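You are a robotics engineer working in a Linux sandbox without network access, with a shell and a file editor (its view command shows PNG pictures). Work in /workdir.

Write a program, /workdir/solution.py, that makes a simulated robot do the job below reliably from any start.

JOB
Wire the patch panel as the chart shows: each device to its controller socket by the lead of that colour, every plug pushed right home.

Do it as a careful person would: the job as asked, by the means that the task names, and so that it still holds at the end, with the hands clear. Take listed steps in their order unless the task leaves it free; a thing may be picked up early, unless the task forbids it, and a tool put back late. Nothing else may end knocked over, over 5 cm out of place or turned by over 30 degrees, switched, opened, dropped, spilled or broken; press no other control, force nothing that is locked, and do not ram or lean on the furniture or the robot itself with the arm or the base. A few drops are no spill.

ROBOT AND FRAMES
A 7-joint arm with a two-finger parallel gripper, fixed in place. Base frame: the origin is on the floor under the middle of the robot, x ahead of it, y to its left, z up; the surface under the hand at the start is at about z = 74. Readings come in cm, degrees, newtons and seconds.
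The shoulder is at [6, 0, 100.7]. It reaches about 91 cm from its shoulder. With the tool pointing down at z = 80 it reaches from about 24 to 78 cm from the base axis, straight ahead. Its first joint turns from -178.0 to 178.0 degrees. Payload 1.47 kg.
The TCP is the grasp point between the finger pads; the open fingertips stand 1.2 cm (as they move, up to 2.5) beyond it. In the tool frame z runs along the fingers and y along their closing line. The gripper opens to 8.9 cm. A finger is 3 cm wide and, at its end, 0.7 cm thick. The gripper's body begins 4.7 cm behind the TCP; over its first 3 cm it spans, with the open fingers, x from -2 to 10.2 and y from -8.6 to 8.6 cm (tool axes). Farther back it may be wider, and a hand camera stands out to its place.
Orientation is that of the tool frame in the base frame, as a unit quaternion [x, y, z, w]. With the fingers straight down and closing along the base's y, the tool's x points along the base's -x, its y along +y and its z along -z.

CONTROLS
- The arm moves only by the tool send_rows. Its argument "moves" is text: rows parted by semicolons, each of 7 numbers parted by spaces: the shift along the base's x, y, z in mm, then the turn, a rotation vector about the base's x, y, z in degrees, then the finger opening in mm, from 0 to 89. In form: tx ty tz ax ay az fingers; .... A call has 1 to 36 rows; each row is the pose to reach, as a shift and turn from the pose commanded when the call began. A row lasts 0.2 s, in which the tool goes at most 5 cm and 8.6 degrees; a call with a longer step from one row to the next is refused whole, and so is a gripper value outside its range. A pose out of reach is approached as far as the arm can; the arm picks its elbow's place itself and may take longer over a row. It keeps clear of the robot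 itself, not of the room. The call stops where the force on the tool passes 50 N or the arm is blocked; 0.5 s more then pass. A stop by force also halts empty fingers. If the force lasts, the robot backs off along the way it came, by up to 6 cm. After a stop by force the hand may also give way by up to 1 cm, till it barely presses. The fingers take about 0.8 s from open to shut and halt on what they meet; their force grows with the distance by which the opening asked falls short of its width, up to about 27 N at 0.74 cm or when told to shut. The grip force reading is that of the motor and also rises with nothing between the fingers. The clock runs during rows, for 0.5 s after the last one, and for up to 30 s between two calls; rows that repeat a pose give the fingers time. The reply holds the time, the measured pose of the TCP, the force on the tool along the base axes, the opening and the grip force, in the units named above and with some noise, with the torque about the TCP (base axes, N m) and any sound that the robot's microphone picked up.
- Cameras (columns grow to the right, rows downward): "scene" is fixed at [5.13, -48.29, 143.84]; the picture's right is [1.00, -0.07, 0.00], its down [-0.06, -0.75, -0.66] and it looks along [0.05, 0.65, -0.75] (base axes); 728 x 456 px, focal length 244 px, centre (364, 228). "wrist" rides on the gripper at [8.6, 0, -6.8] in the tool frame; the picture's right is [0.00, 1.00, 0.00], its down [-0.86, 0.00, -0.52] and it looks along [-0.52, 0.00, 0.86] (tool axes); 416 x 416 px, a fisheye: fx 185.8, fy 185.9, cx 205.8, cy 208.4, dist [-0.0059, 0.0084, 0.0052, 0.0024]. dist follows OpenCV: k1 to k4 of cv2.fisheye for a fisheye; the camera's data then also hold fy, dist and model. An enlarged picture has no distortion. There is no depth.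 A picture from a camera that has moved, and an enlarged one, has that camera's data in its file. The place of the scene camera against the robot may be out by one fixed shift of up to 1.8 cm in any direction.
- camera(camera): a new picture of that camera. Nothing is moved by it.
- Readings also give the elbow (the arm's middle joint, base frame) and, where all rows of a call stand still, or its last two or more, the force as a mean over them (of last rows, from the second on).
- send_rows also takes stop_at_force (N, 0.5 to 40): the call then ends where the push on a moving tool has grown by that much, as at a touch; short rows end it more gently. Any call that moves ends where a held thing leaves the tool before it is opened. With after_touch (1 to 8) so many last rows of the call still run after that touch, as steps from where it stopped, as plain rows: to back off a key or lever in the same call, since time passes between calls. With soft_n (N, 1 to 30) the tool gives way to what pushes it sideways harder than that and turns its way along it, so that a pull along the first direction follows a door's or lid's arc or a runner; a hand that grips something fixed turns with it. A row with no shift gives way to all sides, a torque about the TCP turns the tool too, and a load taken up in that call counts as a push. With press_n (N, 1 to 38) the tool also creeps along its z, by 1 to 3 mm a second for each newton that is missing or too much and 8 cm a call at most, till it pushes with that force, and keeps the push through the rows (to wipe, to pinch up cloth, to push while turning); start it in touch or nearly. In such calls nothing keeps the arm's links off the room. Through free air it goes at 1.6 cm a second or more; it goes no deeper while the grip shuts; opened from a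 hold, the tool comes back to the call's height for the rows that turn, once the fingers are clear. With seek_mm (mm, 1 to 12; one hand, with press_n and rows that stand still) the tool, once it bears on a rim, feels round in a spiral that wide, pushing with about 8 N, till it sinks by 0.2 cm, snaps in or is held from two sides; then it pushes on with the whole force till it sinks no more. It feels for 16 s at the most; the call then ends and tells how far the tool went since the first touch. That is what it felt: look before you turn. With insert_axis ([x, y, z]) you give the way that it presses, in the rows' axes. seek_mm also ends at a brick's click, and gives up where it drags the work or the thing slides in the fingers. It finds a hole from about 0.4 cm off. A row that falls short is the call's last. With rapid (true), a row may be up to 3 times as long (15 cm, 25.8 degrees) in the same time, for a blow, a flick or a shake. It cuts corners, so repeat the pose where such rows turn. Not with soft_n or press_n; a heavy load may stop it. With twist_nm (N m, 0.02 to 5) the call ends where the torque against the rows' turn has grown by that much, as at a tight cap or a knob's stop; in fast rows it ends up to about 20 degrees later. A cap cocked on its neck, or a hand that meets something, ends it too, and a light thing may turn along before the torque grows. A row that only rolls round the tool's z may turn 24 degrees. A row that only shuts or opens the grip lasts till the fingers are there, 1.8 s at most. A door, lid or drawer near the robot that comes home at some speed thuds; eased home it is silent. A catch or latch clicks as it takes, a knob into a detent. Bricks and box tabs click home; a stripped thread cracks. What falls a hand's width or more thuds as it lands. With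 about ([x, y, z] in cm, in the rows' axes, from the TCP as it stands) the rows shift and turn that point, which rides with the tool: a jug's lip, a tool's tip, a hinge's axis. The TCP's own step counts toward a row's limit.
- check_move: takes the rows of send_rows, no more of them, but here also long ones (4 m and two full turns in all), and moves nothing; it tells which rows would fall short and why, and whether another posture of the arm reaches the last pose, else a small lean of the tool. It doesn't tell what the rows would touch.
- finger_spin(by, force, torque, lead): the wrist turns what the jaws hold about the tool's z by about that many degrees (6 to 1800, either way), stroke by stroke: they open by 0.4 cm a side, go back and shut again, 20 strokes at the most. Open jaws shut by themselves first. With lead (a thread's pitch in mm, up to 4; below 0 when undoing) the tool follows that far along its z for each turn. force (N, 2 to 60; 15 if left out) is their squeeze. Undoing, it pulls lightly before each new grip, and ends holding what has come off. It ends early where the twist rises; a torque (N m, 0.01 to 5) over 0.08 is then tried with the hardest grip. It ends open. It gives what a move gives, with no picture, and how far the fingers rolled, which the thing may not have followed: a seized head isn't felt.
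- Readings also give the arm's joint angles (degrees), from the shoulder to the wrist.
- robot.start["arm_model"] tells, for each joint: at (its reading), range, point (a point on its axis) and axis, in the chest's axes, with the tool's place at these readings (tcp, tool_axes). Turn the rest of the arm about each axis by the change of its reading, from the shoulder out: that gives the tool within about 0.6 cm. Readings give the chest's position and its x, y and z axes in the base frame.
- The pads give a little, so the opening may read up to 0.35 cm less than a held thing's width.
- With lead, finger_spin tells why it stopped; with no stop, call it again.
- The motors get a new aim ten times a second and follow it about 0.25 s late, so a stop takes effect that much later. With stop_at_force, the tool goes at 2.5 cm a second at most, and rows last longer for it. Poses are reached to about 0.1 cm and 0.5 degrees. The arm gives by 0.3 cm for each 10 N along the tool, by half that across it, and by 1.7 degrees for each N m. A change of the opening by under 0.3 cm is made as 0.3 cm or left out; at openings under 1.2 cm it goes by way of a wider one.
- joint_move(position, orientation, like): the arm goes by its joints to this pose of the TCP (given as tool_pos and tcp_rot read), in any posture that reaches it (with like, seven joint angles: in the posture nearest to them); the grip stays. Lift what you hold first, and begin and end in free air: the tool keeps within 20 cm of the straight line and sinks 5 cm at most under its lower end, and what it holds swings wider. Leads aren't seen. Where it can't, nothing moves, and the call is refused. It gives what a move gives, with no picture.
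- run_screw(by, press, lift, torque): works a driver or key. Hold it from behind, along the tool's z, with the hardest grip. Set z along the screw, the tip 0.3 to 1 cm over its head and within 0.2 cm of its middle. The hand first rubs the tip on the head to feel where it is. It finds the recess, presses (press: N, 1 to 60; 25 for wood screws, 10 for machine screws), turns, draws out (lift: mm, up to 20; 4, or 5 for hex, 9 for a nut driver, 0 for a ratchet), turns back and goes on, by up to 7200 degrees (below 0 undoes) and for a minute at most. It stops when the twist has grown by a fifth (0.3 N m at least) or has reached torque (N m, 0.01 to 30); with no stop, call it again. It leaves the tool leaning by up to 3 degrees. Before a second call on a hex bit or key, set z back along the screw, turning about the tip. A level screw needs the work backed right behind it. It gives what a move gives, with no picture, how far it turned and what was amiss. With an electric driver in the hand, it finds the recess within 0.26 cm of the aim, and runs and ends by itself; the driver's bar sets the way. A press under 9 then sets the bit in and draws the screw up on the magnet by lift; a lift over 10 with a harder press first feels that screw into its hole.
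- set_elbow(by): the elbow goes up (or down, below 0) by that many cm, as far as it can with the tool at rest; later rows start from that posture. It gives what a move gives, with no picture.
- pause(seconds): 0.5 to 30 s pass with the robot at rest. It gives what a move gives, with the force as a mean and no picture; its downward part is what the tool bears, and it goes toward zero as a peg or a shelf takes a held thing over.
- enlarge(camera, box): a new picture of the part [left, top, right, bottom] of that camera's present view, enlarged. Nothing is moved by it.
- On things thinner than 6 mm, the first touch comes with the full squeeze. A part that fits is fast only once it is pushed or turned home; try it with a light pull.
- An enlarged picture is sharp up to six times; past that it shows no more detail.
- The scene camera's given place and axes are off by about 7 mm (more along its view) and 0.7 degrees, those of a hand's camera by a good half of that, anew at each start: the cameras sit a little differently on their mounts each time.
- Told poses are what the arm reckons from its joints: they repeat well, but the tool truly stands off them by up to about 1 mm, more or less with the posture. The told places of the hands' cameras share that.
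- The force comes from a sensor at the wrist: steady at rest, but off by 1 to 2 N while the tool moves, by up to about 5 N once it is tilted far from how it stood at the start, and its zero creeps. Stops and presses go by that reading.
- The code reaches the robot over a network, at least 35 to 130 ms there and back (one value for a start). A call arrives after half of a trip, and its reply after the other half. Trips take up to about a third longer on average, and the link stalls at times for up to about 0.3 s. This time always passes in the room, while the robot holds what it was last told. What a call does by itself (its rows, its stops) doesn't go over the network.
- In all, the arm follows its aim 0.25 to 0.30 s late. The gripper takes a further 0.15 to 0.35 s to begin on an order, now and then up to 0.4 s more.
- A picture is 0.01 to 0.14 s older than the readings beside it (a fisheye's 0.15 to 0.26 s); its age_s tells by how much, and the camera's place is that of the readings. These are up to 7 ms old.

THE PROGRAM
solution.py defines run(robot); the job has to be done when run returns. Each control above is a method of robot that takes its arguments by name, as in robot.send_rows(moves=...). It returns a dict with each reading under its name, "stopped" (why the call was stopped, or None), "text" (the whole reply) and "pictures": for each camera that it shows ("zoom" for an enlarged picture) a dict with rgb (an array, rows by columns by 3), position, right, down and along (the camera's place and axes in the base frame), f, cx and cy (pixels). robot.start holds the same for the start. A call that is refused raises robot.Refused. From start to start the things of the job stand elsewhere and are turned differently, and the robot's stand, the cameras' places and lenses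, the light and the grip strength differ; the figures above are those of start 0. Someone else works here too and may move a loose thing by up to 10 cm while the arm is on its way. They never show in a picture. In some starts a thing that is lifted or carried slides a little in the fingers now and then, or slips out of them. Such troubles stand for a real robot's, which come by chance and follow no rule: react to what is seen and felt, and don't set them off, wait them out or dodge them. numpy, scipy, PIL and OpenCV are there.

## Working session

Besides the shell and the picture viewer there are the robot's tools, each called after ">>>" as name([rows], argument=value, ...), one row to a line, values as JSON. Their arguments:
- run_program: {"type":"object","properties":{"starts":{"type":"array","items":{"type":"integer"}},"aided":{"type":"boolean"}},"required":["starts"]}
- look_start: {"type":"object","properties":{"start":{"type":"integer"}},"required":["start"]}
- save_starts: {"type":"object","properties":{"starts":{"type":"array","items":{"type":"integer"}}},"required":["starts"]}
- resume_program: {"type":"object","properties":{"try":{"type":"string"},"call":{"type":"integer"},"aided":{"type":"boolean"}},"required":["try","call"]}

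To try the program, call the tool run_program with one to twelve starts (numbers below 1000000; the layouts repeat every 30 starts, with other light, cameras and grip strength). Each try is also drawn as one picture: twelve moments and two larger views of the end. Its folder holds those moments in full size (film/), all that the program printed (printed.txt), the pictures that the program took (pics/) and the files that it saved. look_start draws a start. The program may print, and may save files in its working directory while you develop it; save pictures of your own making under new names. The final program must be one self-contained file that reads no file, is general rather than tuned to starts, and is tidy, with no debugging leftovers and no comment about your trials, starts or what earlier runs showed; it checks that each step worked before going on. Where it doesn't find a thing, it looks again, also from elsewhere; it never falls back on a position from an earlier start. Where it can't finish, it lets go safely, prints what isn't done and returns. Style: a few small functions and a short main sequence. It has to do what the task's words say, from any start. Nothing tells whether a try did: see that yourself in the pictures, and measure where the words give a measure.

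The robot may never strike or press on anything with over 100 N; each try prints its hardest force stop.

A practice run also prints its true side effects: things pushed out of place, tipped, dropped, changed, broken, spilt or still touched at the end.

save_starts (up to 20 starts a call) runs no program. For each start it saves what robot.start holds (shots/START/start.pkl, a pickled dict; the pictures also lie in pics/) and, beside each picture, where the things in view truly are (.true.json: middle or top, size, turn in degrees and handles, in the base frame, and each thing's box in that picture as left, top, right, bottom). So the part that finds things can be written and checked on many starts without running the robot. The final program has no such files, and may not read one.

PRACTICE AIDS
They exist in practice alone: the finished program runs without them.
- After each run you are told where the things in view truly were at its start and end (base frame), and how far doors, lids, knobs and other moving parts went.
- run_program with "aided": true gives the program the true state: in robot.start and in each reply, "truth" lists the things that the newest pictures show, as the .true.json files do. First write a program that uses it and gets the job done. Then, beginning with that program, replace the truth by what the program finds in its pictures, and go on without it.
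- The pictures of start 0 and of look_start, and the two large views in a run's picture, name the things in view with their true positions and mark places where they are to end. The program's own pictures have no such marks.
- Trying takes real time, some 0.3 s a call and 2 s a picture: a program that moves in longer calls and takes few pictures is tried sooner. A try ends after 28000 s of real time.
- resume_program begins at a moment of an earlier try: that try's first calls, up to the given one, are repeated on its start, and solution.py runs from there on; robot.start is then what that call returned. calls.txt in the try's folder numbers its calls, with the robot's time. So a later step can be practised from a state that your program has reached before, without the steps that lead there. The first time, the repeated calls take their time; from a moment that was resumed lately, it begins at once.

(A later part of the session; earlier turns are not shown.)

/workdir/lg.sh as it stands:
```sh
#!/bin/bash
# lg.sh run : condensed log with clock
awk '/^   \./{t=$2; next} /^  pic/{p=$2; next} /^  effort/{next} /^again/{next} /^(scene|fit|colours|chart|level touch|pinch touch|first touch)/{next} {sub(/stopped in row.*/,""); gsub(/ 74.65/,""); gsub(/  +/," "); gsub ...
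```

```bash
cd /workdir && tail -n 12 src/10_arm.py; cat src/50_bench.py; sed -n 1,80p src/65_plug_in.py
```

```text
        if goal is None:
            raise Stuck("a place is out of reach")
        self.rise()
        above, joints = goal
        way = np.linspace(np.radians(self.reply["joint angles"]), joints, 12)[1:-1]
        if not (all(self.clear(*self.forward(on)[:2], 3) for on in way) and self.swing(above, axes, joints)):
            if not (self.withdraw() and self.swing(above, axes, joints)):
                raise Stuck("the arm found no way to a place")
        if self.follow([(at_height(place, max(place[2], CRUISE - 8)), axes), (place, axes)], rest=1):
            raise Stuck("the arm was stopped on its way")


# ---------------------------------------------------------------- looking at the bench

class Bench:
    """The arm, its hand camera, and what has been learned about the bench."""

    def __init__(self, robot):
        self.fixed, self.obstacles = [], []
        self.robot, self.arm = robot, Arm(robot, self.obstacles)
        self.lens = robot.start["pictures"]["wrist"]
        lens = View(self.lens)
        self.eye = (lens.origin - self.arm.place) @ self.arm.axes, self.arm.axes.T @ lens.axes
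        self.mount = np.zeros(6)
        self.panel = self.white = self.wood = None
        self.chart = {}         # colour: (controller socket, device socket)
        self.wired = {}         # socket that has its plug: the heading of the hand that put it in
        self.scans = []         # the newest wide views of the bench
        self.carried = None     # the colour of the lead last taken, and the hand's pitch at which it lies flat
        self.tail = None        # about where the mate of the last plug was left
        self.failed_at = []     # places at which taking a plug led to nothing
        self.laid = Counter()   # how often the plug in work has been laid out to the left (1) and to the right (-1)
        self.setbacks = 0       # how many tries in a row have failed
        self.random = np.random.default_rng(0)
        self.count = 0  #DBG

    def chance(self):
        """A random cost that grows with the setbacks, so that a failed choice is not made again and again."""
        return self.random.random() * (0.3 + self.setbacks)

    def update(self, *boxes):
        """Add fixed obstacles, and count the plugs that stand in the panel among them."""
        self.fixed += boxes
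        standing = (Box(self.panel.socket(*s), np.eye(3), (-0.7, -0.7, 0), (0.7, 0.7, BARREL + SLEEVE)) for s in self.wired)
        self.obstacles[:] = [*self.fixed, *standing]

    def anchor(self, colour):
        """Where the lead's one plugged-in end is, or None."""
        return next((self.panel.socket(*s) for s in self.chart[colour] if s in self.wired), None)

    def look(self, centre, radius, tag=''):
        """An enlarged picture of the ball round `centre`."""
        arm = self.arm
        origin, axes = arm.place + arm.axes @ self.eye[0], arm.axes @ self.eye[1]
        lens = View({**self.lens, "position": origin, **dict(zip(("right", "down", "along"), axes.T))})
        half = min(lens.focal[0] * np.arctan(radius / np.linalg.norm(centre - origin)), 150)
        middle = np.clip(lens.project(centre), 45 + half, len(lens.rgb) - 45 - half)
        box = [int(value) for value in (*(middle - half), *(middle + half))]
        reply = self.robot.enlarge(camera="wrist", box=box)  #DBG
        picture = reply["pictures"]["zoom"]  #DBG
        self.count += 1; log('  pic', self.count, tag, box)  #DBG
        pickle.dump(dict(tag=tag, pic=picture, tool=(arm.place, arm.axes, arm.width), mount=self.mount, centre=centre, radius=radius, panel=self.panel and (self.panel.origin, self.panel.yaw), white=self.white, wood=self.wood, wired=set(self.wired), boxes=[vars(b) for b in self.obstacles], truth=reply.get('truth'), clock=arm.reply['clock']), open(f'v{self.count:03d}_{tag}.pkl', 'wb'))  #DBG
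        #REL picture = self.robot.enlarge(camera="wrist", box=box)["pictures"]["zoom"]
        return View(picture, self.mount, [Box(arm.place, arm.axes, *shape) for shape in finger_shapes(arm.width)])

    def patch(self, centre, radius, tag=''):
        """A picture of the bench round `centre`, in the plane of the lying plugs' axes."""
        centre = at_height(centre, TABLE + RADIUS)
        return Patch(self.look(centre, radius, tag), grid(centre, radius * 1.15, max(0.06, radius / 170)), self)

    def hover(self, point, height, heading=None):
        """Put the camera about `height` over a point, as near straight above it as the arm reaches."""
        facing = self.arm.facing(point)
        for pitch, back in ((15, 0), (15, 5), (25, 10), (35, 16), (45, 24), (10, -6), (0, -12)):
            axes = hand(facing if heading is None else heading, pitch)
            place = at_height(point, TABLE + height) - axes @ self.eye[0] - along(facing) * back
            if self.arm.reaches(place, axes):
                return self.arm.fly(place, axes)
        raise Stuck("there is no view of a place")

    def scan(self, centre, radius=24):
        self.hover(centre, 1.45 * radius)
        self.scans = [self.patch(centre, radius, 'wide'), *self.scans[:2]]
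        return self.scans[0]

    def survey_panel(self):
        """Find the panel, and use its sockets to calibrate the hand camera and its colours; returns views of it."""
        for side in (0, 20, -20):
            around = np.array([52.0, side, TABLE])
            self.hover(around, 36)
            panel = spot_panel(self.look(around, 30, 'find'), around)
            if panel is None:
                continue
            middle, pictures = panel.point(ROW_GAP / 2, 0), []
            for heading, pitch, back, left, up in ((0, 20, -10, 0, 22), (-75, 15, -6, 8, 18), (75, 15, -6, -8, 18),
                                                   (-80, 60, 0, 16, 15), (-120, -15, -4, -8, 15)):
                self.arm.fly(panel.point(back, left, up), hand(panel.yaw + heading, pitch))
                pictures.append(self.look(middle, 15, 'cal').picture)
            guesses = (Panel(panel.point(0, shift), panel.yaw) for shift in (0, PITCH, -PITCH))
            fit = next(filter(None, (fit_panel(pictures, guess, self.mount) for guess in guesses)), None)
            if fit is not None:
                self.panel, self.mount = fit
                self.update(*self.panel.boxes())
                views, axes = [View(picture, self.mount) for picture in pictures], turn("z", self.panel.yaw)
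                strip = lambda *at: np.nanmedian(views[0].sample(grid(self.panel.point(*at), (0.6, 14), 0.2, axes)), (0, 1))
                self.white, self.wood = chroma(strip(ROW_GAP + 2, 0)), chroma(strip(PANEL_FRONT - 3, 0, -PANEL_HEIGHT))
                log('colours', self.white, self.wood)  #DBG
                return views
        raise Stuck("the panel was not found")

    def survey_chart(self, panel_views):
        """Find the chart behind the panel and read it."""
        for side in (0, 10, -10):
            self.arm.fly(self.panel.point(0, side, 25), hand(self.panel.yaw, 58))
            found = self.panel.point(PANEL_BACK + 5, side, -PANEL_HEIGHT), self.panel.yaw
            for radius in (38, 25, 24):
                axes = chart_axes(found[1])
                middle = found[0] - axes[:, 0] * 12
                view = self.look(middle, radius, 'chart')
                found = spot_chart(Patch(view, grid(middle, (20, radius), radius / 200, axes), self)) or found
            self.chart = read_chart(view, *found, self.panel, panel_views, self.white)
            log('chart at', found, self.chart)  #DBG
            if self.chart:
                corners = (-CHART_HEIGHT - 0.5, -CHART_HALF - 0.7, -15), (0.5, CHART_HALF + 0.7, 0.5)
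                return self.update(Box(found[0], chart_axes(found[1]), *corners))
        raise Stuck("the chart could not be read")

    def stands(self, socket):
        """Whether the shut fingers feel a plug standing in this socket."""
        arm, top = self.arm, self.panel.socket(*socket) + UP * (BARREL + FINGER_TIP)
        arm.grip(0)
        arm.fly(top + UP * 4, hand(arm.facing(top) + 90))
        felt = arm.feel(top - UP * 0.6, force=5)
        log('FELT', socket, felt, arm.place - top)  #DBG
        arm.go(top + UP * 8, step=0.5, stop_at_force=3.5)
        arm.grip(OPEN)
        return felt

    def finished(self):
        """Whether every plug is in.

        At the end, and when plugs were heard to pop out, it strikes off the sockets whose rings lie bare,
        and feels for the rest of those that were heard.
        """
        arm, count = self.arm, len(self.wired)
        for side in (-1, 1) if arm.pops or count == len(SOCKETS) else ():
            arm.fly(self.panel.point(-10, -10 * side, 13), hand(40 * side, 50))
            view = self.look(self.panel.point(ROW_GAP / 2, 0, 1), 16, 'end')
            for socket in list(self.wired):
                log('ring', socket, find_ring(view, self.panel.socket(*socket), socket[0], 0.15)[1])  #DBG
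                if find_ring(view, self.panel.socket(*socket), socket[0], 0.15)[1] > 0.92:
                    del self.wired[socket]
        for socket in reversed(list(self.wired)):
            if count - len(self.wired) < arm.pops and not self.stands(socket):
                del self.wired[socket]
        if arm.pops or count != len(self.wired): log('INSPECT', arm.pops, count, set(SOCKETS) - set(self.wired))  #DBG
        arm.pops = 0
        self.update()
        return len(self.wired) == len(SOCKETS)


# ---------------------------------------------------------------- plugging in

# Where to feel for a hole: mostly along the camera's line of sight, in which a picture does not place the pin well.
DABS = np.array([(0, 0), (-0.2, 0), (0.2, 0), (-0.4, 0), (0, 0), (-0.1, -0.17), (-0.1, 0.17), (0.1, 0.17), (0.1, -0.17),
                 (-0.3, -0.17), (-0.3, 0.17), (0.4, 0), (-0.6, 0), (0, 0)])
STRAIGHT = Held(np.array([0.1, 0, 4.1]), along(0) @ hand(0, LEVEL))     # a plug that sits just right in the fingers


def ready(bench, plug, patch):
    """The heading at which the level hand can take a plug just where it lies, or None."""
    crowded = crowding(patch, plug.centre, plug.heading, RADIUS + 0.35, np.linspace(-2.2, 0.4, 9))
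    roomy = crowded < 0.08 + 0.03 * (bench.setbacks + sum(bench.laid.values()))
    heading = level_heading(bench.arm, plug.centre, plug.heading) if roomy else None
    log('ready', plug, crowded, heading)  #DBG
    return heading


def take_level(bench, plug, heading):
    """Take a lying plug by the rear of its barrel with the level hand; returns how it sits in the fingers, or None."""
    arm, back = bench.arm, 0
    arm.grip(OPEN)
    place, axes = level_pose(plug.centre, heading)
    arm.fly(place + UP * 3.5, axes)
    for _ in range(3):
        plug, patch = find_again(bench, plug, 4.5)
        heading = ready(bench, plug, patch)
        if heading is None or abs(wrap(heading - arm.heading)) > 30:
            break
        place, axes = level_pose(plug.centre - along(heading) * back, heading)
        arm.go(place + UP * 2, axes)
        arm.feel(place - UP * 0.3)
        log('level touch', arm.place - place)  #DBG
        if arm.place[2] < place[2] + 0.2:
            arm.go(at_height(place, arm.place[2] + 0.06), axes)
            arm.grip(0)
            bench.carried = plug.colour, LEVEL
            front = plug.centre + along(heading) * BARREL / 2
            lying = Held((front - arm.place) @ arm.axes, along(heading) @ arm.axes)
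            held = fit_held(bench.look(front, 3, 'held'), arm, lying, tilt=0.42)
            log('held', arm.width, held)  #DBG
            if abs(arm.width - 2 * RADIUS) < 0.1 and held.score > 0.55 and 0.35 < held.standoff < 1.6:
                return held
            back = np.clip(back + 0.55 - held.standoff, 0, 0.4)
            arm.grip(OPEN)
        arm.go(arm.place + UP * 3.5, rest=1)
    return None


def fetch(bench, plug, patch, lay_first):
    """Get a plug into the level hand, laying its lead out anew for as long as it does not lie well."""
    bench.failed_at.append(plug.centre)
    spring = 0
    for attempt in range(4):
        if attempt or lay_first:
            plug, patch, spring = lay_out(bench, plug, spring)
            bench.failed_at[-1] = plug.centre
        heading = ready(bench, plug, patch)
        held = None if heading is None else take_level(bench, plug, heading)
        if held is not None:
            bench.failed_at.pop()
            bench.tail = plug.centre - along(heading) * 30
            return held
    raise Stuck(f"the {plug.colour} plug would not lie well")


def stand_up(bench, colour, socket, held):
    """Lift the held plug, turn its pin down and bring it over its socket.

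    A lead's first plug comes in low from the front, which leaves its mate on the bench.  The second comes
    from high up behind the socket, which lays the slack of the cord there and not under the plug.
    """
    arm, anchor, target = bench.arm, bench.anchor(colour), bench.panel.socket(*socket)
    if anchor is None:
        low = (held.upright(target + offset, np.sign(arm.heading) * 118) for offset in ([-10, 0, 3.5], UP * 1.8))
        stopped = arm.follow([(arm.place + UP * 7, arm.axes), *low], step=3)
    else:
        heading = np.copysign(130, (target - anchor)[1]) * (-1) ** (bench.setbacks // 2)
        behind, leaning = -along(heading), hand(heading, -15)
        lift = [(within_tether(arm.place + UP * 10, anchor), arm.axes),
                arm.leaning(anchor + [-9, 0, 18], 0.4 * (arm.heading + heading), 20)]
```

```bash
cd /workdir && ./lg.sh 031_start3180 | tail -n 40; tail -n 25 runs/031_start3180/log.txt | cut -c1-170; ls runs/031_start3180 runs/031_start3180/film
```

```text
128 p16 ready <yellow [34.18 19.84] 86 0.95> 0.0 91.54
134 p17 held 1.32 <off0.63 y0.13 p1 w-2 sc0.78>
141 p18 pin <off0.65 y0.06 p1 w-2 sc0.79>
147 p18 dab [0. 0.] 0.00:0 0.09:3 0.10:5
152 p18 dab [-0.2 0. ] -0.01:3 -0.00:6
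158 p18 dab [0.2 0. ] -0.03:-0 0.09:2 0.26:1 0.32:3
172 p18 SEAT False 0.40:3 0.69:2 0.77:4 0.85:7 0.89:9 0.94:12 0.98:14 1.03:18
172 p18 REGRIP 1.04
184 p18 SEAT True 0.98:4 1.00:8 1.00:12 1.05:14 1.45:10*
196 p19 PLUG <yellow [36.45 -4.45] -100 0.90> (1, 2)
196 p19 ready <yellow [36.45 -4.45] -100 0.90> 0.14 None
196 p19 place [ 33.85 -17.05 ] -116.74 0.95 20
203 p21 pinch [-101. 0. 0.] [0. 0. 0.01 0. 0.02 0. 0.04 0. 0.08 0. ]
230 p22 SPRING -116.74 0 -116.74 88.14
230 p22 ready <yellow [ 37.97 -10.03 ] 88 0.93> 0.0 88.14
239 p23 ready <yellow [ 37.92 -10.4 ] -90 0.90> 0.03 -89.86
239 p23 place [30.87 27.95] 124.84 2.36 20
250 p25 pinch [-89. 0. 0.] [0. 0. 0. 0. 0. 0. 0.02 0. 0.02 0. ]
290 p26 SPRING 124.84 -100.0 -107.41 22.35
290 p26 ready <yellow [37.41 25.37] 22 0.89> 0.0 None
290 p26 place [33.87 30.95] 116.69 3.55 20
299 p28 pinch [23. 0. 0.] [0.03 0.03 0.06 0.03 0.06 0.02 0.07 0.03 0.11 0.01]
314 p28 STUCK the yellow lead caught on something or slipped from the hand
314 p28 place [30.85 -8.05] -125.0 5.9 20
334 p29 PLUG <yellow [43.09 18.89] 130 0.73> (1, 2)
334 p29 ready <yellow [43.09 18.89] 130 0.73> 0.37 None
334 p29 place [33.87 27.95] 120.42 4.1 20
340 p30 STUCK the yellow lead is out of reach
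347 p31 PLUG <yellow [35.19 20.21] 10 0.59> (1, 2)
347 p31 ready <yellow [35.19 20.21] 10 0.59> 0.0 None
347 p31 place [30.87 27.95] 124.84 3.87 20
353 p33 pinch [26. 0. 0.] [0.08 0.08 0.09 0.07 0.12 0.03 0.15 0. 0.13 0. ]
379 p34 SPRING 124.84 0 -235.16 141.31
379 p34 ready <yellow [33.38 23.94] 141 0.92> 0.13 141.31
388 p35 ready <yellow [33.36 23.96] 141 0.86> 0.05 141.41
392 p36 ready <yellow [32.74 23.05] 153 0.83> 0.12 147.45
399 p37 held 1.29 <off0.48 y-0.15 p2 w1 sc0.87>
418 p38 pin <off0.38 y-0.16 p2 w1 sc0.97>
425 p38 dab [0. 0.] 0.05:-0 0.12:1 0.26:2 0.30:3
443 p38 SEAT True 0.34:3 0.41:5 0.72:3 0.76:6 0.79:7 0.88:11 0.91:13 0.92:16 1.42:11*r
pin <off0.38 y-0.16 p2 w1 sc0.97>
   . 419.1 [57.49 -0.89 83.23] [-0.3, 0.0, 0.6] 1.29 26.5 [  9  13  -6 130 -45  28 -88]  
   . 420.9 [57.46 -1.03 82.14] [-0.1, 0.0, 0.6] 1.29 27.4 [ 10  15  -7 130 -48  26 -85]  
   . 422.1 [57.49 -1.02 82.03] [-0.1, 0.1, 0.4] 1.29 27.0 [ 10  15  -8 130 -48  26 -85]  
   . 423.4 [57.47 -1.   81.96] [-0.5, 0.6, 1.3] 1.29 26.9 [ 10  15  -8 130 -48  26 -85]  
   . 424.6 [57.45 -1.   81.82] [-0.8, 0.5, 2.8] 1.29 27.0 [ 10  15  -8 130 -48  26 -84]  
   . 425.8 [57.45 -0.96 81.78] [-1.1, 0.4, 3.9] 1.29 26.9 [ 10  15  -8 130 -48  26 -84]  
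dab [0. 0.] 0.05:-0 0.12:1 0.26:2 0.30:3
   . 427.2 [57.45 -0.96 81.74] [-1.5, 0.4, 4.6] 1.29 27.2 [ 10  15  -8 130 -49  26 -84]  
   . 428.2 [57.45 -0.97 81.76] [0.0, 0.3, 1.5] 1.29 27.6 [ 10  15  -8 130 -48  25 -84]  
   . 429.4 [57.45 -0.93 81.74] [-1.3, -0.4, 4.4] 1.29 27.2 [ 10  15  -8 130 -49  26 -84]  
   . 430.6 [57.45 -0.92 81.67] [-2.6, -0.3, 6.3] 1.29 27.1 [ 10  16  -8 130 -49  26 -84]  
   . 431.8 [57.41 -0.95 81.36] [-0.2, -0.2, 4.3] 1.29 27.2 [ 10  16  -8 130 -50  25 -83]  
   . 433.0 [57.41 -0.94 81.32] [-1.2, -0.1, 7.3] 1.29 27.0 [ 10  16  -8 130 -50  25 -82]  
   . 434.2 [57.42 -0.93 81.28] [-1.9, 0.0, 8.9] 1.29 27.3 [ 11  16  -8 130 -50  25 -82]  
   . 435.4 [57.46 -0.94 81.19] [-3.6, -0.4, 12.6] 1.29 27.0 [ 11  16  -8 130 -50  25 -82]  
   . 436.6 [57.45 -0.94 81.16] [-3.4, -0.3, 14.2] 1.29 27.1 [ 11  16  -8 130 -50  25 -82]  
   . 437.8 [57.47 -0.92 81.14] [-4.8, -0.3, 17.1] 1.32 27.0 [ 11  16  -8 130 -51  25 -81]  
   . 440.8 [57.36 -0.9  80.65] [-3.1, 0.9, 12.2] 1.29 26.7 [ 11  17  -8 130 -51  24 -81]  snap
   . 442.0 [57.36 -0.89 80.64] [-3.9, 0.8, 14.4] 1.29 26.1 [ 11  17  -8 130 -51  24 -81]  
   . 443.1 [57.36 -0.88 80.67] [0.1, -1.8, 1.6] 1.29 26.8 [ 10  17  -8 130 -50  24 -82]  
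SEAT True 0.34:3 0.41:5 0.72:3 0.76:6 0.79:7 0.88:11 0.91:13 0.92:16 1.42:11*r
   . 445.1 [57.35 -0.86 80.68] [-0.8, 0.5, 1.0] 2.37 0.1 [ 10  17  -8 130 -50  24 -82]  
   . 449.7 [56.29  0.38 90.1 ] [-0.5, 0.3, -0.2] 2.4 0.1 [ 10   3  -4 130 -38  37 -94]  
   . 451.9 [56.35  0.21 93.93] [-0.1, -0.1, -0.8] 2.4 0.1 [ 10  -1  -4 128 -34  42 -99]  
runs/031_start3180:
calls.txt
film
film.png
log.txt
pics
printed.txt
solution.py
start.pkl
v001_find.pkl
v002_cal.pkl
v003_cal.pkl
v004_cal.pkl
v005_cal.pkl
v006_cal.pkl
v007_chart.pkl
v008_chart.pkl
v009_chart.pkl
v010_wide.pkl
v011_wide.pkl
v012_wide.pkl
v013_close.pkl
v014_close.pkl
v015_close.pkl
v016_close.pkl
v017_held.pkl
v018_near.pkl
v019_wide.pkl
v020_close.pkl
v021_close.pkl
v022_close.pkl
v023_close.pkl
v024_close.pkl
v025_close.pkl
v026_close.pkl
v027_close.pkl
v028_close.pkl
v029_wide.pkl
v030_close.pkl
v031_wide.pkl
v032_close.pkl
v033_close.pkl
v034_close.pkl
v035_close.pkl
v036_close.pkl
v037_held.pkl
v038_near.pkl

runs/031_start3180/film:
00_0s.png
01_18s.png
02_41s.png
03_60s.png
04_111s.png
05_142s.png
06_168s.png
07_207s.png
08_251s.png
09_313s.png
10_389s.png
11_452s.png
```

View /workdir/runs/031_start3180/film.png

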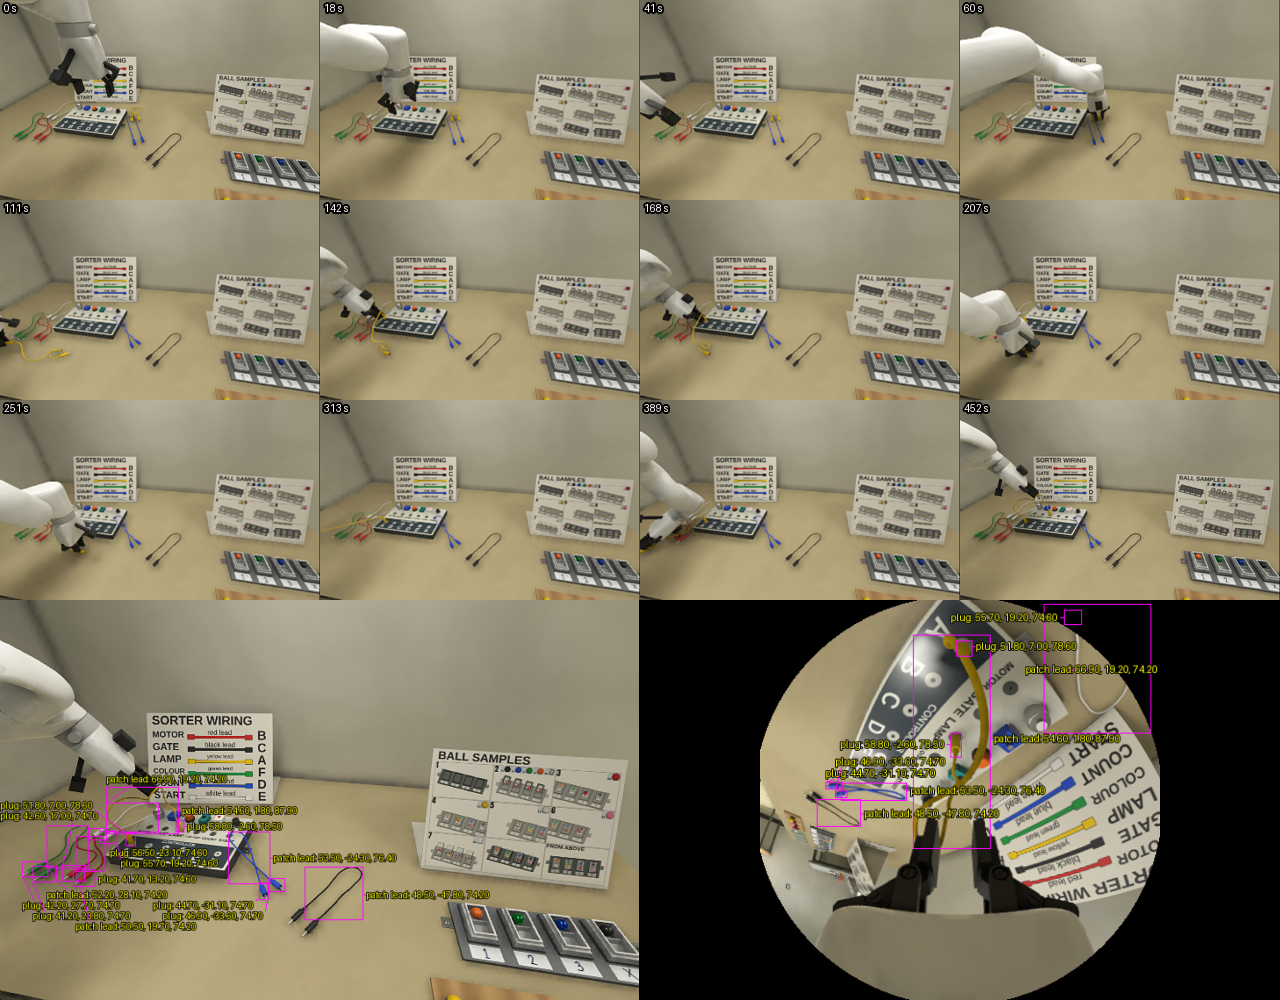

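```bash
cd /workdir && cat src/60_lay.py; for r in runs/029_* runs/030_*; do echo $r $(grep -c SNAG $r/log.txt) $(grep -c pop $r/log.txt); done
```

```text
# ---------------------------------------------------------------- laying leads out

HANG = TABLE + 36.5                         # a lead that is held this high hangs clear of the others
PULL = 15.0                                 # the hardest pull, in newtons, on a lead that is caught
TILTS = sorted(itertools.product((0, -12, 12, -24, 24, -34, 34), (0, -10, 10)), key=lambda t: abs(t[0]) + 1.5 * abs(t[1]))


def find_again(bench, thing, radius):
    """Take a closer look at a plug or a piece of cord; returns it with the picture."""
    patch = bench.patch(thing.centre, radius, 'close')
    if isinstance(thing, Cord):
        found = spot_cord(patch, thing.colour, thing.centre, radius / 2)
    else:
        found = min(spot_plugs(patch, thing.colour), key=lambda plug: apart(plug.centre, thing.centre), default=None)
        found = found and fit_plug(found, patch)
    log('again', thing, '->', found)  #DBG
    if found is None:
        raise Stuck(f"the {thing.colour} lead is not where it was")
    return found, patch


def pinch_pose(point, heading, pitch, roll):
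    """The pose in which the fingertips stand on the bench on both sides of something that lies at `point`."""
    axes = hand(heading, pitch, roll)
    drop = np.abs(axes[2]) @ [FINGER_HALF, OPEN / 2 + 0.7, FINGER_TIP]
    middle = point + along(heading) * np.sign(pitch) * ramp(abs(pitch), 12, 30)
    return middle + axes[:, 2] * (TABLE + drop - middle[2]) / axes[2, 2], axes


def pinch_angles(arm, thing, swing=0, near=None):
    """The hand's heading, pitch and roll for taking a thing from above and then turning it by `swing`."""
    wrist = lambda heading: wrap(arm.facing(thing.centre) - heading)
    headings = sorted((thing.heading, thing.heading + 180), key=lambda h: max(abs(wrist(h)), abs(wrist(h) - swing)))
    if near is not None:
        headings = [near + wrap(2 * (thing.heading - near)) / 2]
    for heading, (pitch, roll) in itertools.product(headings, TILTS):
        if abs(wrist(heading)) < 165 and arm.reaches(*pinch_pose(thing.centre, heading, pitch, roll)):
            return heading, pitch, roll
    raise Stuck(f"the {thing.colour} lead is out of reach")


def pinch(bench, thing, swing):
    """Take a lying plug or piece of cord from above; returns it as it lay."""
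    arm = bench.arm
    arm.grip(1.4 if isinstance(thing, Cord) else OPEN - 0.3)
    angles = pinch_angles(arm, thing, swing)
    for move, height, radius in ((arm.fly, 10, 7), (arm.approach, 3.2, 4)):
        place, axes = pinch_pose(thing.centre, *angles)
        move(place - axes[:, 2] * height, axes)
        thing, patch = find_again(bench, thing, radius)
        angles = pinch_angles(arm, thing, swing, near=arm.heading)
    shifts = np.array([0] if isinstance(thing, Cord) else [0, 0.5, -0.5, 1.0, -1.0, 1.5, -1.5, 2.1, -2.0, 3.0])
    points = thing.centre + shifts[:, None] * thing.axis
    crowded = crowding(patch, points, thing.heading)
    blocked = [not arm.clear(*pinch_pose(point, *angles)) for point in points]
    doubt = 0.02 * bench.setbacks * bench.random.random(len(points))
    log('pinch', np.round(angles), crowded)  #DBG
    place, axes = pinch_pose(points[np.argmin(crowded + 0.015 * np.abs(shifts) + blocked + doubt)], *angles)
    arm.approach(place - axes[:, 2] * 2.2, axes)
    arm.feel(place + axes[:, 2] * 0.4)
    log('pinch touch', arm.place - place)  #DBG
    if arm.place[2] > place[2] + 0.7:
        raise Stuck(f"the fingers found no room beside the {thing.colour} lead")
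    arm.go(arm.place + UP * 0.08)
    arm.grip(0)
    if not 0.12 < arm.width < 2 * RADIUS + 0.25:
        arm.grip(OPEN)
        raise Stuck(f"the fingers did not get the {thing.colour} lead alone")
    bench.carried = thing.colour, angles[1]
    return thing


def level_pose(centre, heading):
    """The pose for taking a lying plug by the rear of its barrel, so that the fingers stay over the panel later."""
    axes = hand(heading, LEVEL)
    corner = at_height(centre, TABLE) - along(heading) * 0.7
    return corner - axes @ [-FINGER_HALF, 0, FINGER_TIP], axes


def level_heading(arm, centre, heading, skews=(0, -6, 6, -12, 12)):
    """A heading close to this one at which the level hand gets to a plug, or None."""
    for skew in skews:
        pose, sideways = level_pose(centre, heading + skew), wrap(heading + skew)
        handy = 55 < abs(sideways) < 150 and abs(arm.facing(centre) - sideways) < 160 and arm.clear(*pose, 0.5)
        joints = arm.posture(*pose) if handy else None
        if joints is not None and joints[5] > 0.5 and abs(joints[4]) < 2 and arm.overhead(*pose) is not None:
            return sideways
    return None


def tail_place(bench, spot, heading):
    """Where the other end of a loose lead is put, for the held one to lie at `spot` with this heading."""
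    return np.array([bench.panel.origin[0] + PANEL_FRONT - 16, spot[1] - np.sign(heading) * 32, spot[2]])


def free_place(bench, colour, start, sides=(-1, 1)):
    """A place in front of the panel and a heading, at which a plug will lie well for the level hand."""
    panel, anchor, options = bench.panel, bench.anchor(colour), []
    others = [(patch, patch.others(colour) + patch.strange * patch.seen) for patch in bench.scans]

    def clutter(point):
        return max((patch.mean(image, point, 0, *[np.arange(-4, 4.1, 0.25)] * 2) for patch, image in others), default=0)

    for back, left, side in itertools.product((10, 13, 16), range(-36, 37, 3), sides):
        spot = at_height(panel.point(PANEL_FRONT - back, left), TABLE + RADIUS)
        if anchor is None:
            heading, tail = side * 112, tail_place(bench, spot, side)
            socket = at_height(panel.socket(*bench.chart[colour][0]), spot[2])
            dragged = socket + unit(tail - socket) * min(apart(tail, socket), TETHER - 5)
            cost = 20 * clutter(tail) + 40 * clutter(dragged) + 20 * clutter((tail + spot) / 2)
            cost += apart(tail, start) / 30 + abs(side * (spot - socket)[1] - 14) / 8
        elif side * (spot - anchor)[1] > 0 and TETHER - 7 < apart(spot, anchor) < TETHER:
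            heading = side * np.clip(abs(bearing(spot - anchor)) - 10, 100, 125)
            cost = apart(spot, start) / 20 + (TETHER - apart(spot, anchor)) / 8
        else:
            continue
        cost += 80 * clutter(spot) + abs(back - 13) / 12 + 3 * bench.laid[side]
        options.append((cost + bench.chance(), spot, heading))
    options.sort(key=lambda option: option[0])
    for slack in (20, 8):
        for cost, spot, heading in options[:25]:
            if all(level_heading(bench.arm, spot, heading + change, (0,)) is not None for change in (-slack, slack)):
                log('place', spot, heading, cost, slack)  #DBG
                return spot, heading
    return options[0][1:]


def within_tether(point, anchor):
    """The nearest place to `point` to which a lead reaches from its plugged-in end."""
    if anchor is None or apart(point, anchor) < TETHER - 2:
        return point
    return at_height(anchor + (point - anchor) * (TETHER - 2) / apart(point, anchor), point[2])


def put_down(bench, spot, heading, swing, by_way_of=()):
    """Carry the held end of a lead to `spot`, turning it by `swing`, so that its cord trails straight behind it."""
    arm, (colour, pitch) = bench.arm, bench.carried
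    anchor, first = bench.anchor(colour), arm.heading
    if anchor is None:
        tail = at_height(tail_place(bench, spot, heading), HANG)
        run = at_height(spot, HANG) - tail
        lifted = (tail + (UP * 6 - run / 4) * share for share in (1, 0.5))
        stops = [next((top for top in lifted if arm.posture(top, hand(first + swing / 2)) is not None), tail), tail + 0.3 * run]
    else:
        stops = [within_tether(np.array([spot[0], y, TABLE + 12]), anchor) for y in (arm.place[1], spot[1])]
    way = [(within_tether(arm.place - arm.axes[:, 2] * 7, anchor), arm.axes), *by_way_of]
    way += [arm.leaning(stop, first + swing * share, pitch) for stop, share in zip(stops, (0.5, 1))]
    way.append((at_height(spot, TABLE + 7), hand(first + swing, pitch)))
    if arm.follow(way, step=3.2, stop_at_force=PULL) or not arm.holding():
        raise Stuck(f"the {colour} lead caught on something or slipped from the hand")
    arm.feel(at_height(spot, TABLE + 2))
    arm.grip(2.5 * OPEN)
    arm.go(arm.place + UP * 10, step=2, rest=1)
    arm.grip(OPEN)


def lay_out(bench, thing, spring=0):
    """Move a lead, by a plug or its cord, to the free bench before the panel.

    A kinked cord turns its plug awry as it is let go; `spring` is how far it is expected to.
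    Returns the plug that lies there, its picture, and how far it did spring round.
    """
    arm, anchor = bench.arm, bench.anchor(thing.colour)
    spot, heading = free_place(bench, thing.colour, thing.centre)
    orbit = 0 if anchor is None else bearing(spot - anchor) % 360 - bearing(thing.centre - anchor) % 360
    needed = lambda lying: orbit + wrap(heading - lying.heading - orbit) - spring
    travel = arm.facing(spot) - arm.facing(thing.centre)
    thing = pinch(bench, thing, needed(thing) - travel)
    wrist = wrap(arm.facing(thing.centre) - arm.heading) + travel
    swing = wrist - np.clip(wrist - needed(thing), -155, 155)
    put_down(bench, spot, heading, swing)
    bench.laid[np.sign(heading)] += 1
    expected = Plug(spot, along(heading), thing.colour)
    try:
        plug, patch = find_again(bench, expected, 7)
    except Stuck:
        bench.hover(spot, 22)
        plug, patch = find_again(bench, expected, 15)
    log('SPRING', heading, spring, thing.heading + swing, plug.heading)  #DBG
    return plug, patch, 0 if isinstance(thing, Cord) else np.clip(wrap(plug.heading - thing.heading - swing), -100, 100)


def lay_back(bench):
    """Lift what the hand holds off the panel and lay it out on the bench again."""
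    arm, (colour, pitch) = bench.arm, bench.carried
    spot, heading = free_place(bench, colour, arm.place, [np.sign(arm.heading)])
    height = HANG + 9 if bench.anchor(colour) is None else TABLE + 19
    high = at_height((arm.place + spot) / 2, height)
    put_down(bench, spot, heading, heading - arm.heading, [arm.leaning(high, arm.heading, min(pitch, 40))])


runs/029_start74 0 0
runs/029_start75 4 4
runs/029_start76 0 1
runs/029_start77 0 0
runs/029_start79 0 4
runs/029_start80 0 0
runs/029_start81 0 0
runs/029_start82 0 0
runs/029_start83 0 0
runs/029_start84 0 2
runs/029_start85 0 0
runs/029_start86 0 0
runs/030_start101 0 0
runs/030_start102 0 0
runs/030_start105 0 1
runs/030_start109 0 0
runs/030_start65 0 0
runs/030_start66 0 1
runs/030_start69 0 0
runs/030_start87 0 0
runs/030_start88 0 0
runs/030_start89 0 5
runs/030_start90 0 2
runs/030_start91 0 2
```

```bash
cd /workdir && for r in runs/029_* runs/030_*; do grep -n pop $r/log.txt | while read l; do n=${l%%:*}; echo "$(basename $r) $(sed -n "1,${n}p" $r/log.txt | grep -v '^   \.' | grep -v 'effort\|^  pic\|^again' | tail -n 1 | cut -c1-50) || $(sed -n "${n}p" $r/log.txt | cut -c6-70)"; done; done
```

```text
029_start75 SEAT False 0.29:2 0.42:5 0.67:4 0.75:7 0.78:9 0.85 || 922.1 [57.66 13.66 81.81] [0.4, 0.6, -1.1] 1.28 28.0 [  77   36  
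029_start75 SEAT False 0.47:2 0.73:1 0.74:4 0.82:7 0.89:10 0.9 || 975.8 [57.73 13.6  81.58] [-1.8, -1.2, 0.3] 1.28 27.7 [  76   36 
029_start75 UNPLUG (0, 2) [-0.12  0.01  0.07] 1.28 || 1521.5 [51.08  8.94 82.35] [0.1, -0.4, 0.1] 1.28 28.0 [ 23  11  -
029_start75 SEAT False 0.39:3 0.66:2 0.75:4 0.82:7 0.86:9 0.93 || 1934.4 [57.69 13.61 81.42] [3.1, -0.4, 0.5] 1.28 28.0 [  77   37 
029_start76 SEAT False 0.38:4 0.60:3 0.67:6 0.67:9 0.72:13 0.7 || 835.8 [50.98 -1.18 82.11] [-0.5, -0.4, -0.4] 1.29 27.9 [-36   9  
029_start79 UNPLUG (0, 3) [ 0.04 -0.09  0.05] 1.27 || 1229.9 [50.93  9.1  82.34] [-0.2, 0.5, 0.1] 1.27 27.6 [ 24  11  -
029_start79 SEAT False 0.39:3 0.68:2 0.79:4 0.83:6 0.89:9 0.97 || 2545.5 [57.61  6.17 82.2 ] [0.5, 1.9, 2.0] 1.27 27.9 [-111  -43  
029_start79 SEAT False 0.45:3 0.70:2 0.77:5 0.84:8 0.88:9 0.97 || 2595.4 [57.62  6.23 81.87] [-0.7, 2.0, 2.1] 1.27 28.0 [-111  -43 
029_start79 UNPLUG (0, 5) [-0.02 -0.02  0.03] 1.27 || 2851.1 [50.9  -3.73 82.36] [-0.4, -0.5, 0.0] 1.27 27.7 [-17   8  
029_start84 SEAT False 0.32:3 0.43:5 0.70:3 0.75:6 0.79:8 0.83 || 477.2 [57.76  0.78 81.83] [-0.4, 0.7, 2.7] 1.29 28.0 [ -7  16   4
029_start84 SEAT False 0.32:1 0.62:-0 0.68:3 0.74:5 0.81:8 0.8 || 541.7 [58.06  1.02 82.04] [1.5, 0.1, 2.2] 1.29 28.1 [ -6  16   3 
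030_start105 SEAT False 0.41:3 0.66:1 0.73:3 0.78:5 0.86:8 0.90 || 1004.0 [57.58  6.05 81.92] [-0.8, 0.8, 0.3] 1.27 24.9 [ -1  15   
030_start66 place [33.86 36.94 74.65] 116.11 2.4 20 || 793.5 [34.19 24.25 85.95] [1.0, -0.5, 0.2] 1.27 27.6 [  44   13  
030_start89 SEAT False 0.42:3 0.75:1 0.80:5 0.80:6 0.84:9 0.93 || 661.2 [57.62  1.19 81.94] [-0.6, -0.8, -0.3] 1.28 22.7 [ -4  15  
030_start89 SEAT False 0.42:3 0.73:1 0.78:4 0.83:6 0.90:9 0.94 || 715.2 [57.61  1.15 81.64] [-1.6, -0.9, 1.6] 1.28 22.7 [ -4  16   
030_start89 SEAT False 0.46:1 0.54:4 0.88:4 0.91:6 0.94:8 1.02 || 771.7 [57.68  1.11 81.81] [-0.6, 0.3, 0.8] 1.28 22.7 [ -3  15   0
030_start89 SEAT False 0.57:3 0.87:2 0.88:4 0.95:7 1.01:10 1.0 || 826.4 [57.59  1.14 81.79] [-0.2, -0.4, 0.8] 1.28 22.3 [ -2  15   
030_start89 SEAT False 0.40:3 0.49:5 0.74:3 0.80:6 0.88:8 0.94 || 1173.3 [ 51.07 -13.42  81.88] [0.9, 0.6, 1.7] 1.28 23.3 [ -2  15 
030_start90 UNPLUG (0, 0) [0.   0.01 0.05] 1.28 || 1464.7 [50.88  8.55 82.28] [-2.6, -1.2, 0.0] 1.28 27.4 [ 21  10  
030_start90 UNPLUG (0, 0) [-0.03 -0.05  0.06] 1.28 || 2168.4 [50.93  5.33 82.35] [0.9, -1.1, 2.1] 1.28 27.9 [  0   6   
030_start91 SEAT False 0.37:3 0.43:4 0.53:6 0.81:4 0.86:7 0.94 || 891.5 [62.66 -3.94 82.07] [0.7, -0.9, -0.1] 1.28 28.0 [-19  24  1
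030_start91 SEAT False 0.43:3 0.51:2 0.75:4 0.84:7 0.88:8 0.92 || 1003.1 [62.81 -4.1  81.85] [0.5, -1.2, -0.1] 1.28 28.3 [-19  25  
```

```bash
cd /workdir && ./lg.sh 031_start3090 | tail -n 60 | cut -c1-130; grep -n -B3 -A6 SNAG runs/029_start75/log.txt | cut -c1-130 | head -50
```

```text
28 p6 seen [5, 5, 5, 5, 5, 5, 5, 5, 5, 5, 5, 5]
28 p6 seen [5, 5, 5, 5, 5, 5, 5, 5, 5, 5, 5, 5]
50 p12 PLUG <yellow [ 63.11 -29.33 ] -160 0.99> (0, 0)
50 p12 place [33.92 21.92] 112 1.47 20
58 p14 pinch [26. 0. 0.] [0.07 0.05 0.07 0.03 0.1 0.02 0.11 0. 0.12 0. ]
119 p15 SPRING 112 0 -248.0 83.49
119 p15 ready <yellow [34.29 19.9 ] 83 0.96> 0.0 89.49
127 p16 ready <yellow [34.15 19.79] 84 0.96> 0.0 89.66
133 p17 held 1.32 <off0.73 y0.24 p1 w-5 sc0.76>
140 p18 pin <off0.74 y0.20 p1 w-5 sc0.74>
148 p18 dab [0. 0.] 0.02:0 0.19:0 0.26:1 0.31:3 0.40:4
168 p18 SEAT False 0.43:3 0.68:2 0.79:5 0.83:8 0.86:12 0.86:15 0.91:17r 1.25:15r 1.43:14r 1.46:18
177 p19 wipe [4. 4. 4. 4. 4. 4. 4. 4. 4. 4. 4. 4. 4. 4. 4. 4. 4. 4.]
198 p20 pin <off0.13 y-0.05 p1 w-2 sc0.70>
198 p20 place [33.92 21.92] 112.0 4.16 20
276 p20 CLEAR 130 [ 0.05 0.04 -0.03] [0.7, 0.1, 1.2]
301 p21 CLEAR -130 [-0.02 -0.02 -0.04] [-0.3, -0.7, 0.5]
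323 p22 CLEAR -130 [-0.04 -0.06 -0.04] [-0.1, -1.0, 0.5]
349 p23 CLEAR 130 [ 0.02 0.04 -0.01] [1.1, -0.3, 0.9]
360 p24 STUCK the yellow plug did not go home
374 p27 PLUG <yellow [31.29 3.46] -50 0.98> (0, 0)
374 p27 ready <yellow [31.29 3.46] -50 0.98> 0.05 None
374 p27 place [33.82 -8.08] -112 0.96 20
381 p29 pinch [-53. 0. 0.] [0. 0. 0. 0. 0. 0. 0. 0. 0. 0.]
441 p30 SPRING -112 0 -112.0 -136.11
441 p30 ready <yellow [35.6 -7.35] -136 0.86> 0.14 -124.11
446 p31 ready <yellow [35.47 -7.74] -142 0.90> 0.06 None
446 p31 place [33.93 24.92] 112 4.01 20
457 p33 pinch [42. 0. 0.] [0.06 0. 0.11 0. 0.16 0. 0.2 0. 0.21 0. ]
513 p34 SPRING 112 -24.11 -223.89 169.52
513 p34 ready <yellow [34.77 24.51] 170 0.90> 0.09 None
513 p34 place [30.83 -5.07] -112 3.8 20
521 p36 pinch [-9. 0. 0.] [0.18 0.14 0.21 0.09 0.24 0.03 0.25 0. 0.25 0. ]
577 p37 SPRING -112 33.41 214.59 -159.69
577 p37 ready <yellow [32.76 -4.35] -160 0.89> 0.13 None
577 p37 STUCK the yellow plug would not lie well
591 p40 PLUG <yellow [35.47 12.27] 50 0.99> (0, 0)
591 p40 place [33.83 -5.08] -112 6.84 20
599 p42 pinch [49. 0. 0.] [0. 0. 0. 0. 0. 0. 0. 0. 0.02 0. ]
658 p43 SPRING -112 0 -112.0 -129.33
658 p43 ready <yellow [33.41 -4.88] -129 0.95> 0.0 -129.33
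663 p44 ready <yellow [33.43 -4.9 ] -130 0.96> 0.0 -129.64
670 p45 held 1.27 <off0.73 y-0.01 p2 w0 sc0.71>
676 p46 pin <off0.58 y-0.02 p2 w-0 sc0.77>
684 p46 dab [0. 0.] -0.01:0 0.14:1 0.23:3 0.32:4
698 p46 SEAT True 0.34:3 0.65:2 0.69:5 0.73:7 0.82:10 0.87:12 0.92:14 1.34:10*
958-scene 90 tow []
959-   . 1442.8 [65.11 12.08 85.14] [0.2, 0.0, -1.1] 2.39 0.2 [ 13  24  -1 111  -6  30 -73]  
960-   . 1446.6 [64.03 11.82 91.47] [-1.0, -1.5, -2.1] 2.44 1.6 [ 13  16   0 110  -6  38 -74] row 16: the force on the tool change
961:SNAG 0 [-0.08 -0.12  3.  ]
962-   . 1448.2 [64.06 11.93 91.54] [0.3, -0.2, -1.3] 4.24 0.0 [ 13  16   0 111  -6  38 -73]  
963-   . 1452.6 [64.16 11.98 94.07] [0.6, 0.4, -1.0] 4.24 0.0 [ 12  14   0 109  -6  41 -74]  
964-   . 1454.3 [64.14 11.97 94.05] [0.6, 0.5, -1.1] 2.44 0.0 [ 12  14   0 109  -6  41 -74]  
965-   . 1456.0 [64.14 11.97 94.05] [0.7, 0.4, -1.1] 3.04 0.2 [ 12  14   0 109  -6  41 -74]  
966-   . 1458.0 [58.99 12.15 94.01] [0.9, 0.4, -0.6] 3.04 0.1 [  10   15    4  102   -1   62 -136]  
967-   . 1459.3 [58.98 12.16 87.89] [0.6, 0.5, -0.8] 3.04 0.1 [   9   19    4  107   -1   54 -136]  
--
1860-scene 168 tow []
1861-   . 2863.0 [65.26  2.48 85.16] [-2.1, 0.8, -1.6] 2.31 0.2 [  3  22   0 115  -2  27 -26]  
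1862-   . 2865.1 [64.3   2.44 87.49] [-1.5, 0.6, -3.0] 2.31 0.1 [  3  18   0 116  -2  30 -26] row 8: the force on the tool changed
1863:SNAG 0 [-0.03 -0.08 -1.  ]
1864-   . 2866.7 [64.24  2.51 87.32] [-3.0, 0.7, -3.6] 4.2 0.0 [  3  18   0 116  -2  30 -26]  
1865-   . 2868.1 [64.07  2.46 87.97] [-0.6, 0.9, -1.5] 4.24 0.1 [  3  17   0 116  -2  31 -26] row 4: the force on the tool changed
1866:SNAG 0 [-0.26 -0.06 -0.52]
1867-   . 2872.6 [62.13  1.42 93.91] [0.8, 2.9, -2.8] 4.28 0.6 [  2   8   0 117  -1  39 -27] row 17: the force on the tool changed
1868:SNAG 2.5 [-2.2  -1.1   5.42]
1869-   . 2874.2 [62.13  1.36 93.92] [1.2, 1.8, -1.4] 5.48 0.2 [  2   9   0 116  -1  39 -28]  
1870-   . 2878.8 [64.34  2.47 92.23] [1.6, 0.9, -0.5] 5.48 0.0 [  2  14   0 112  -2  38 -26]  
1871-   . 2880.2 [64.35  2.53 93.98] [1.5, 1.6, -0.5] 5.48 0.1 [  2  13   0 111  -2  40 -26]  
1872-   . 2881.9 [64.35  2.53 93.98] [1.5, 1.7, -0.7] 2.35 0.1 [  2  13   0 111  -2  40 -26]  
1873-STUCK the green plug did not go home
1874-scene 169 fail []
```

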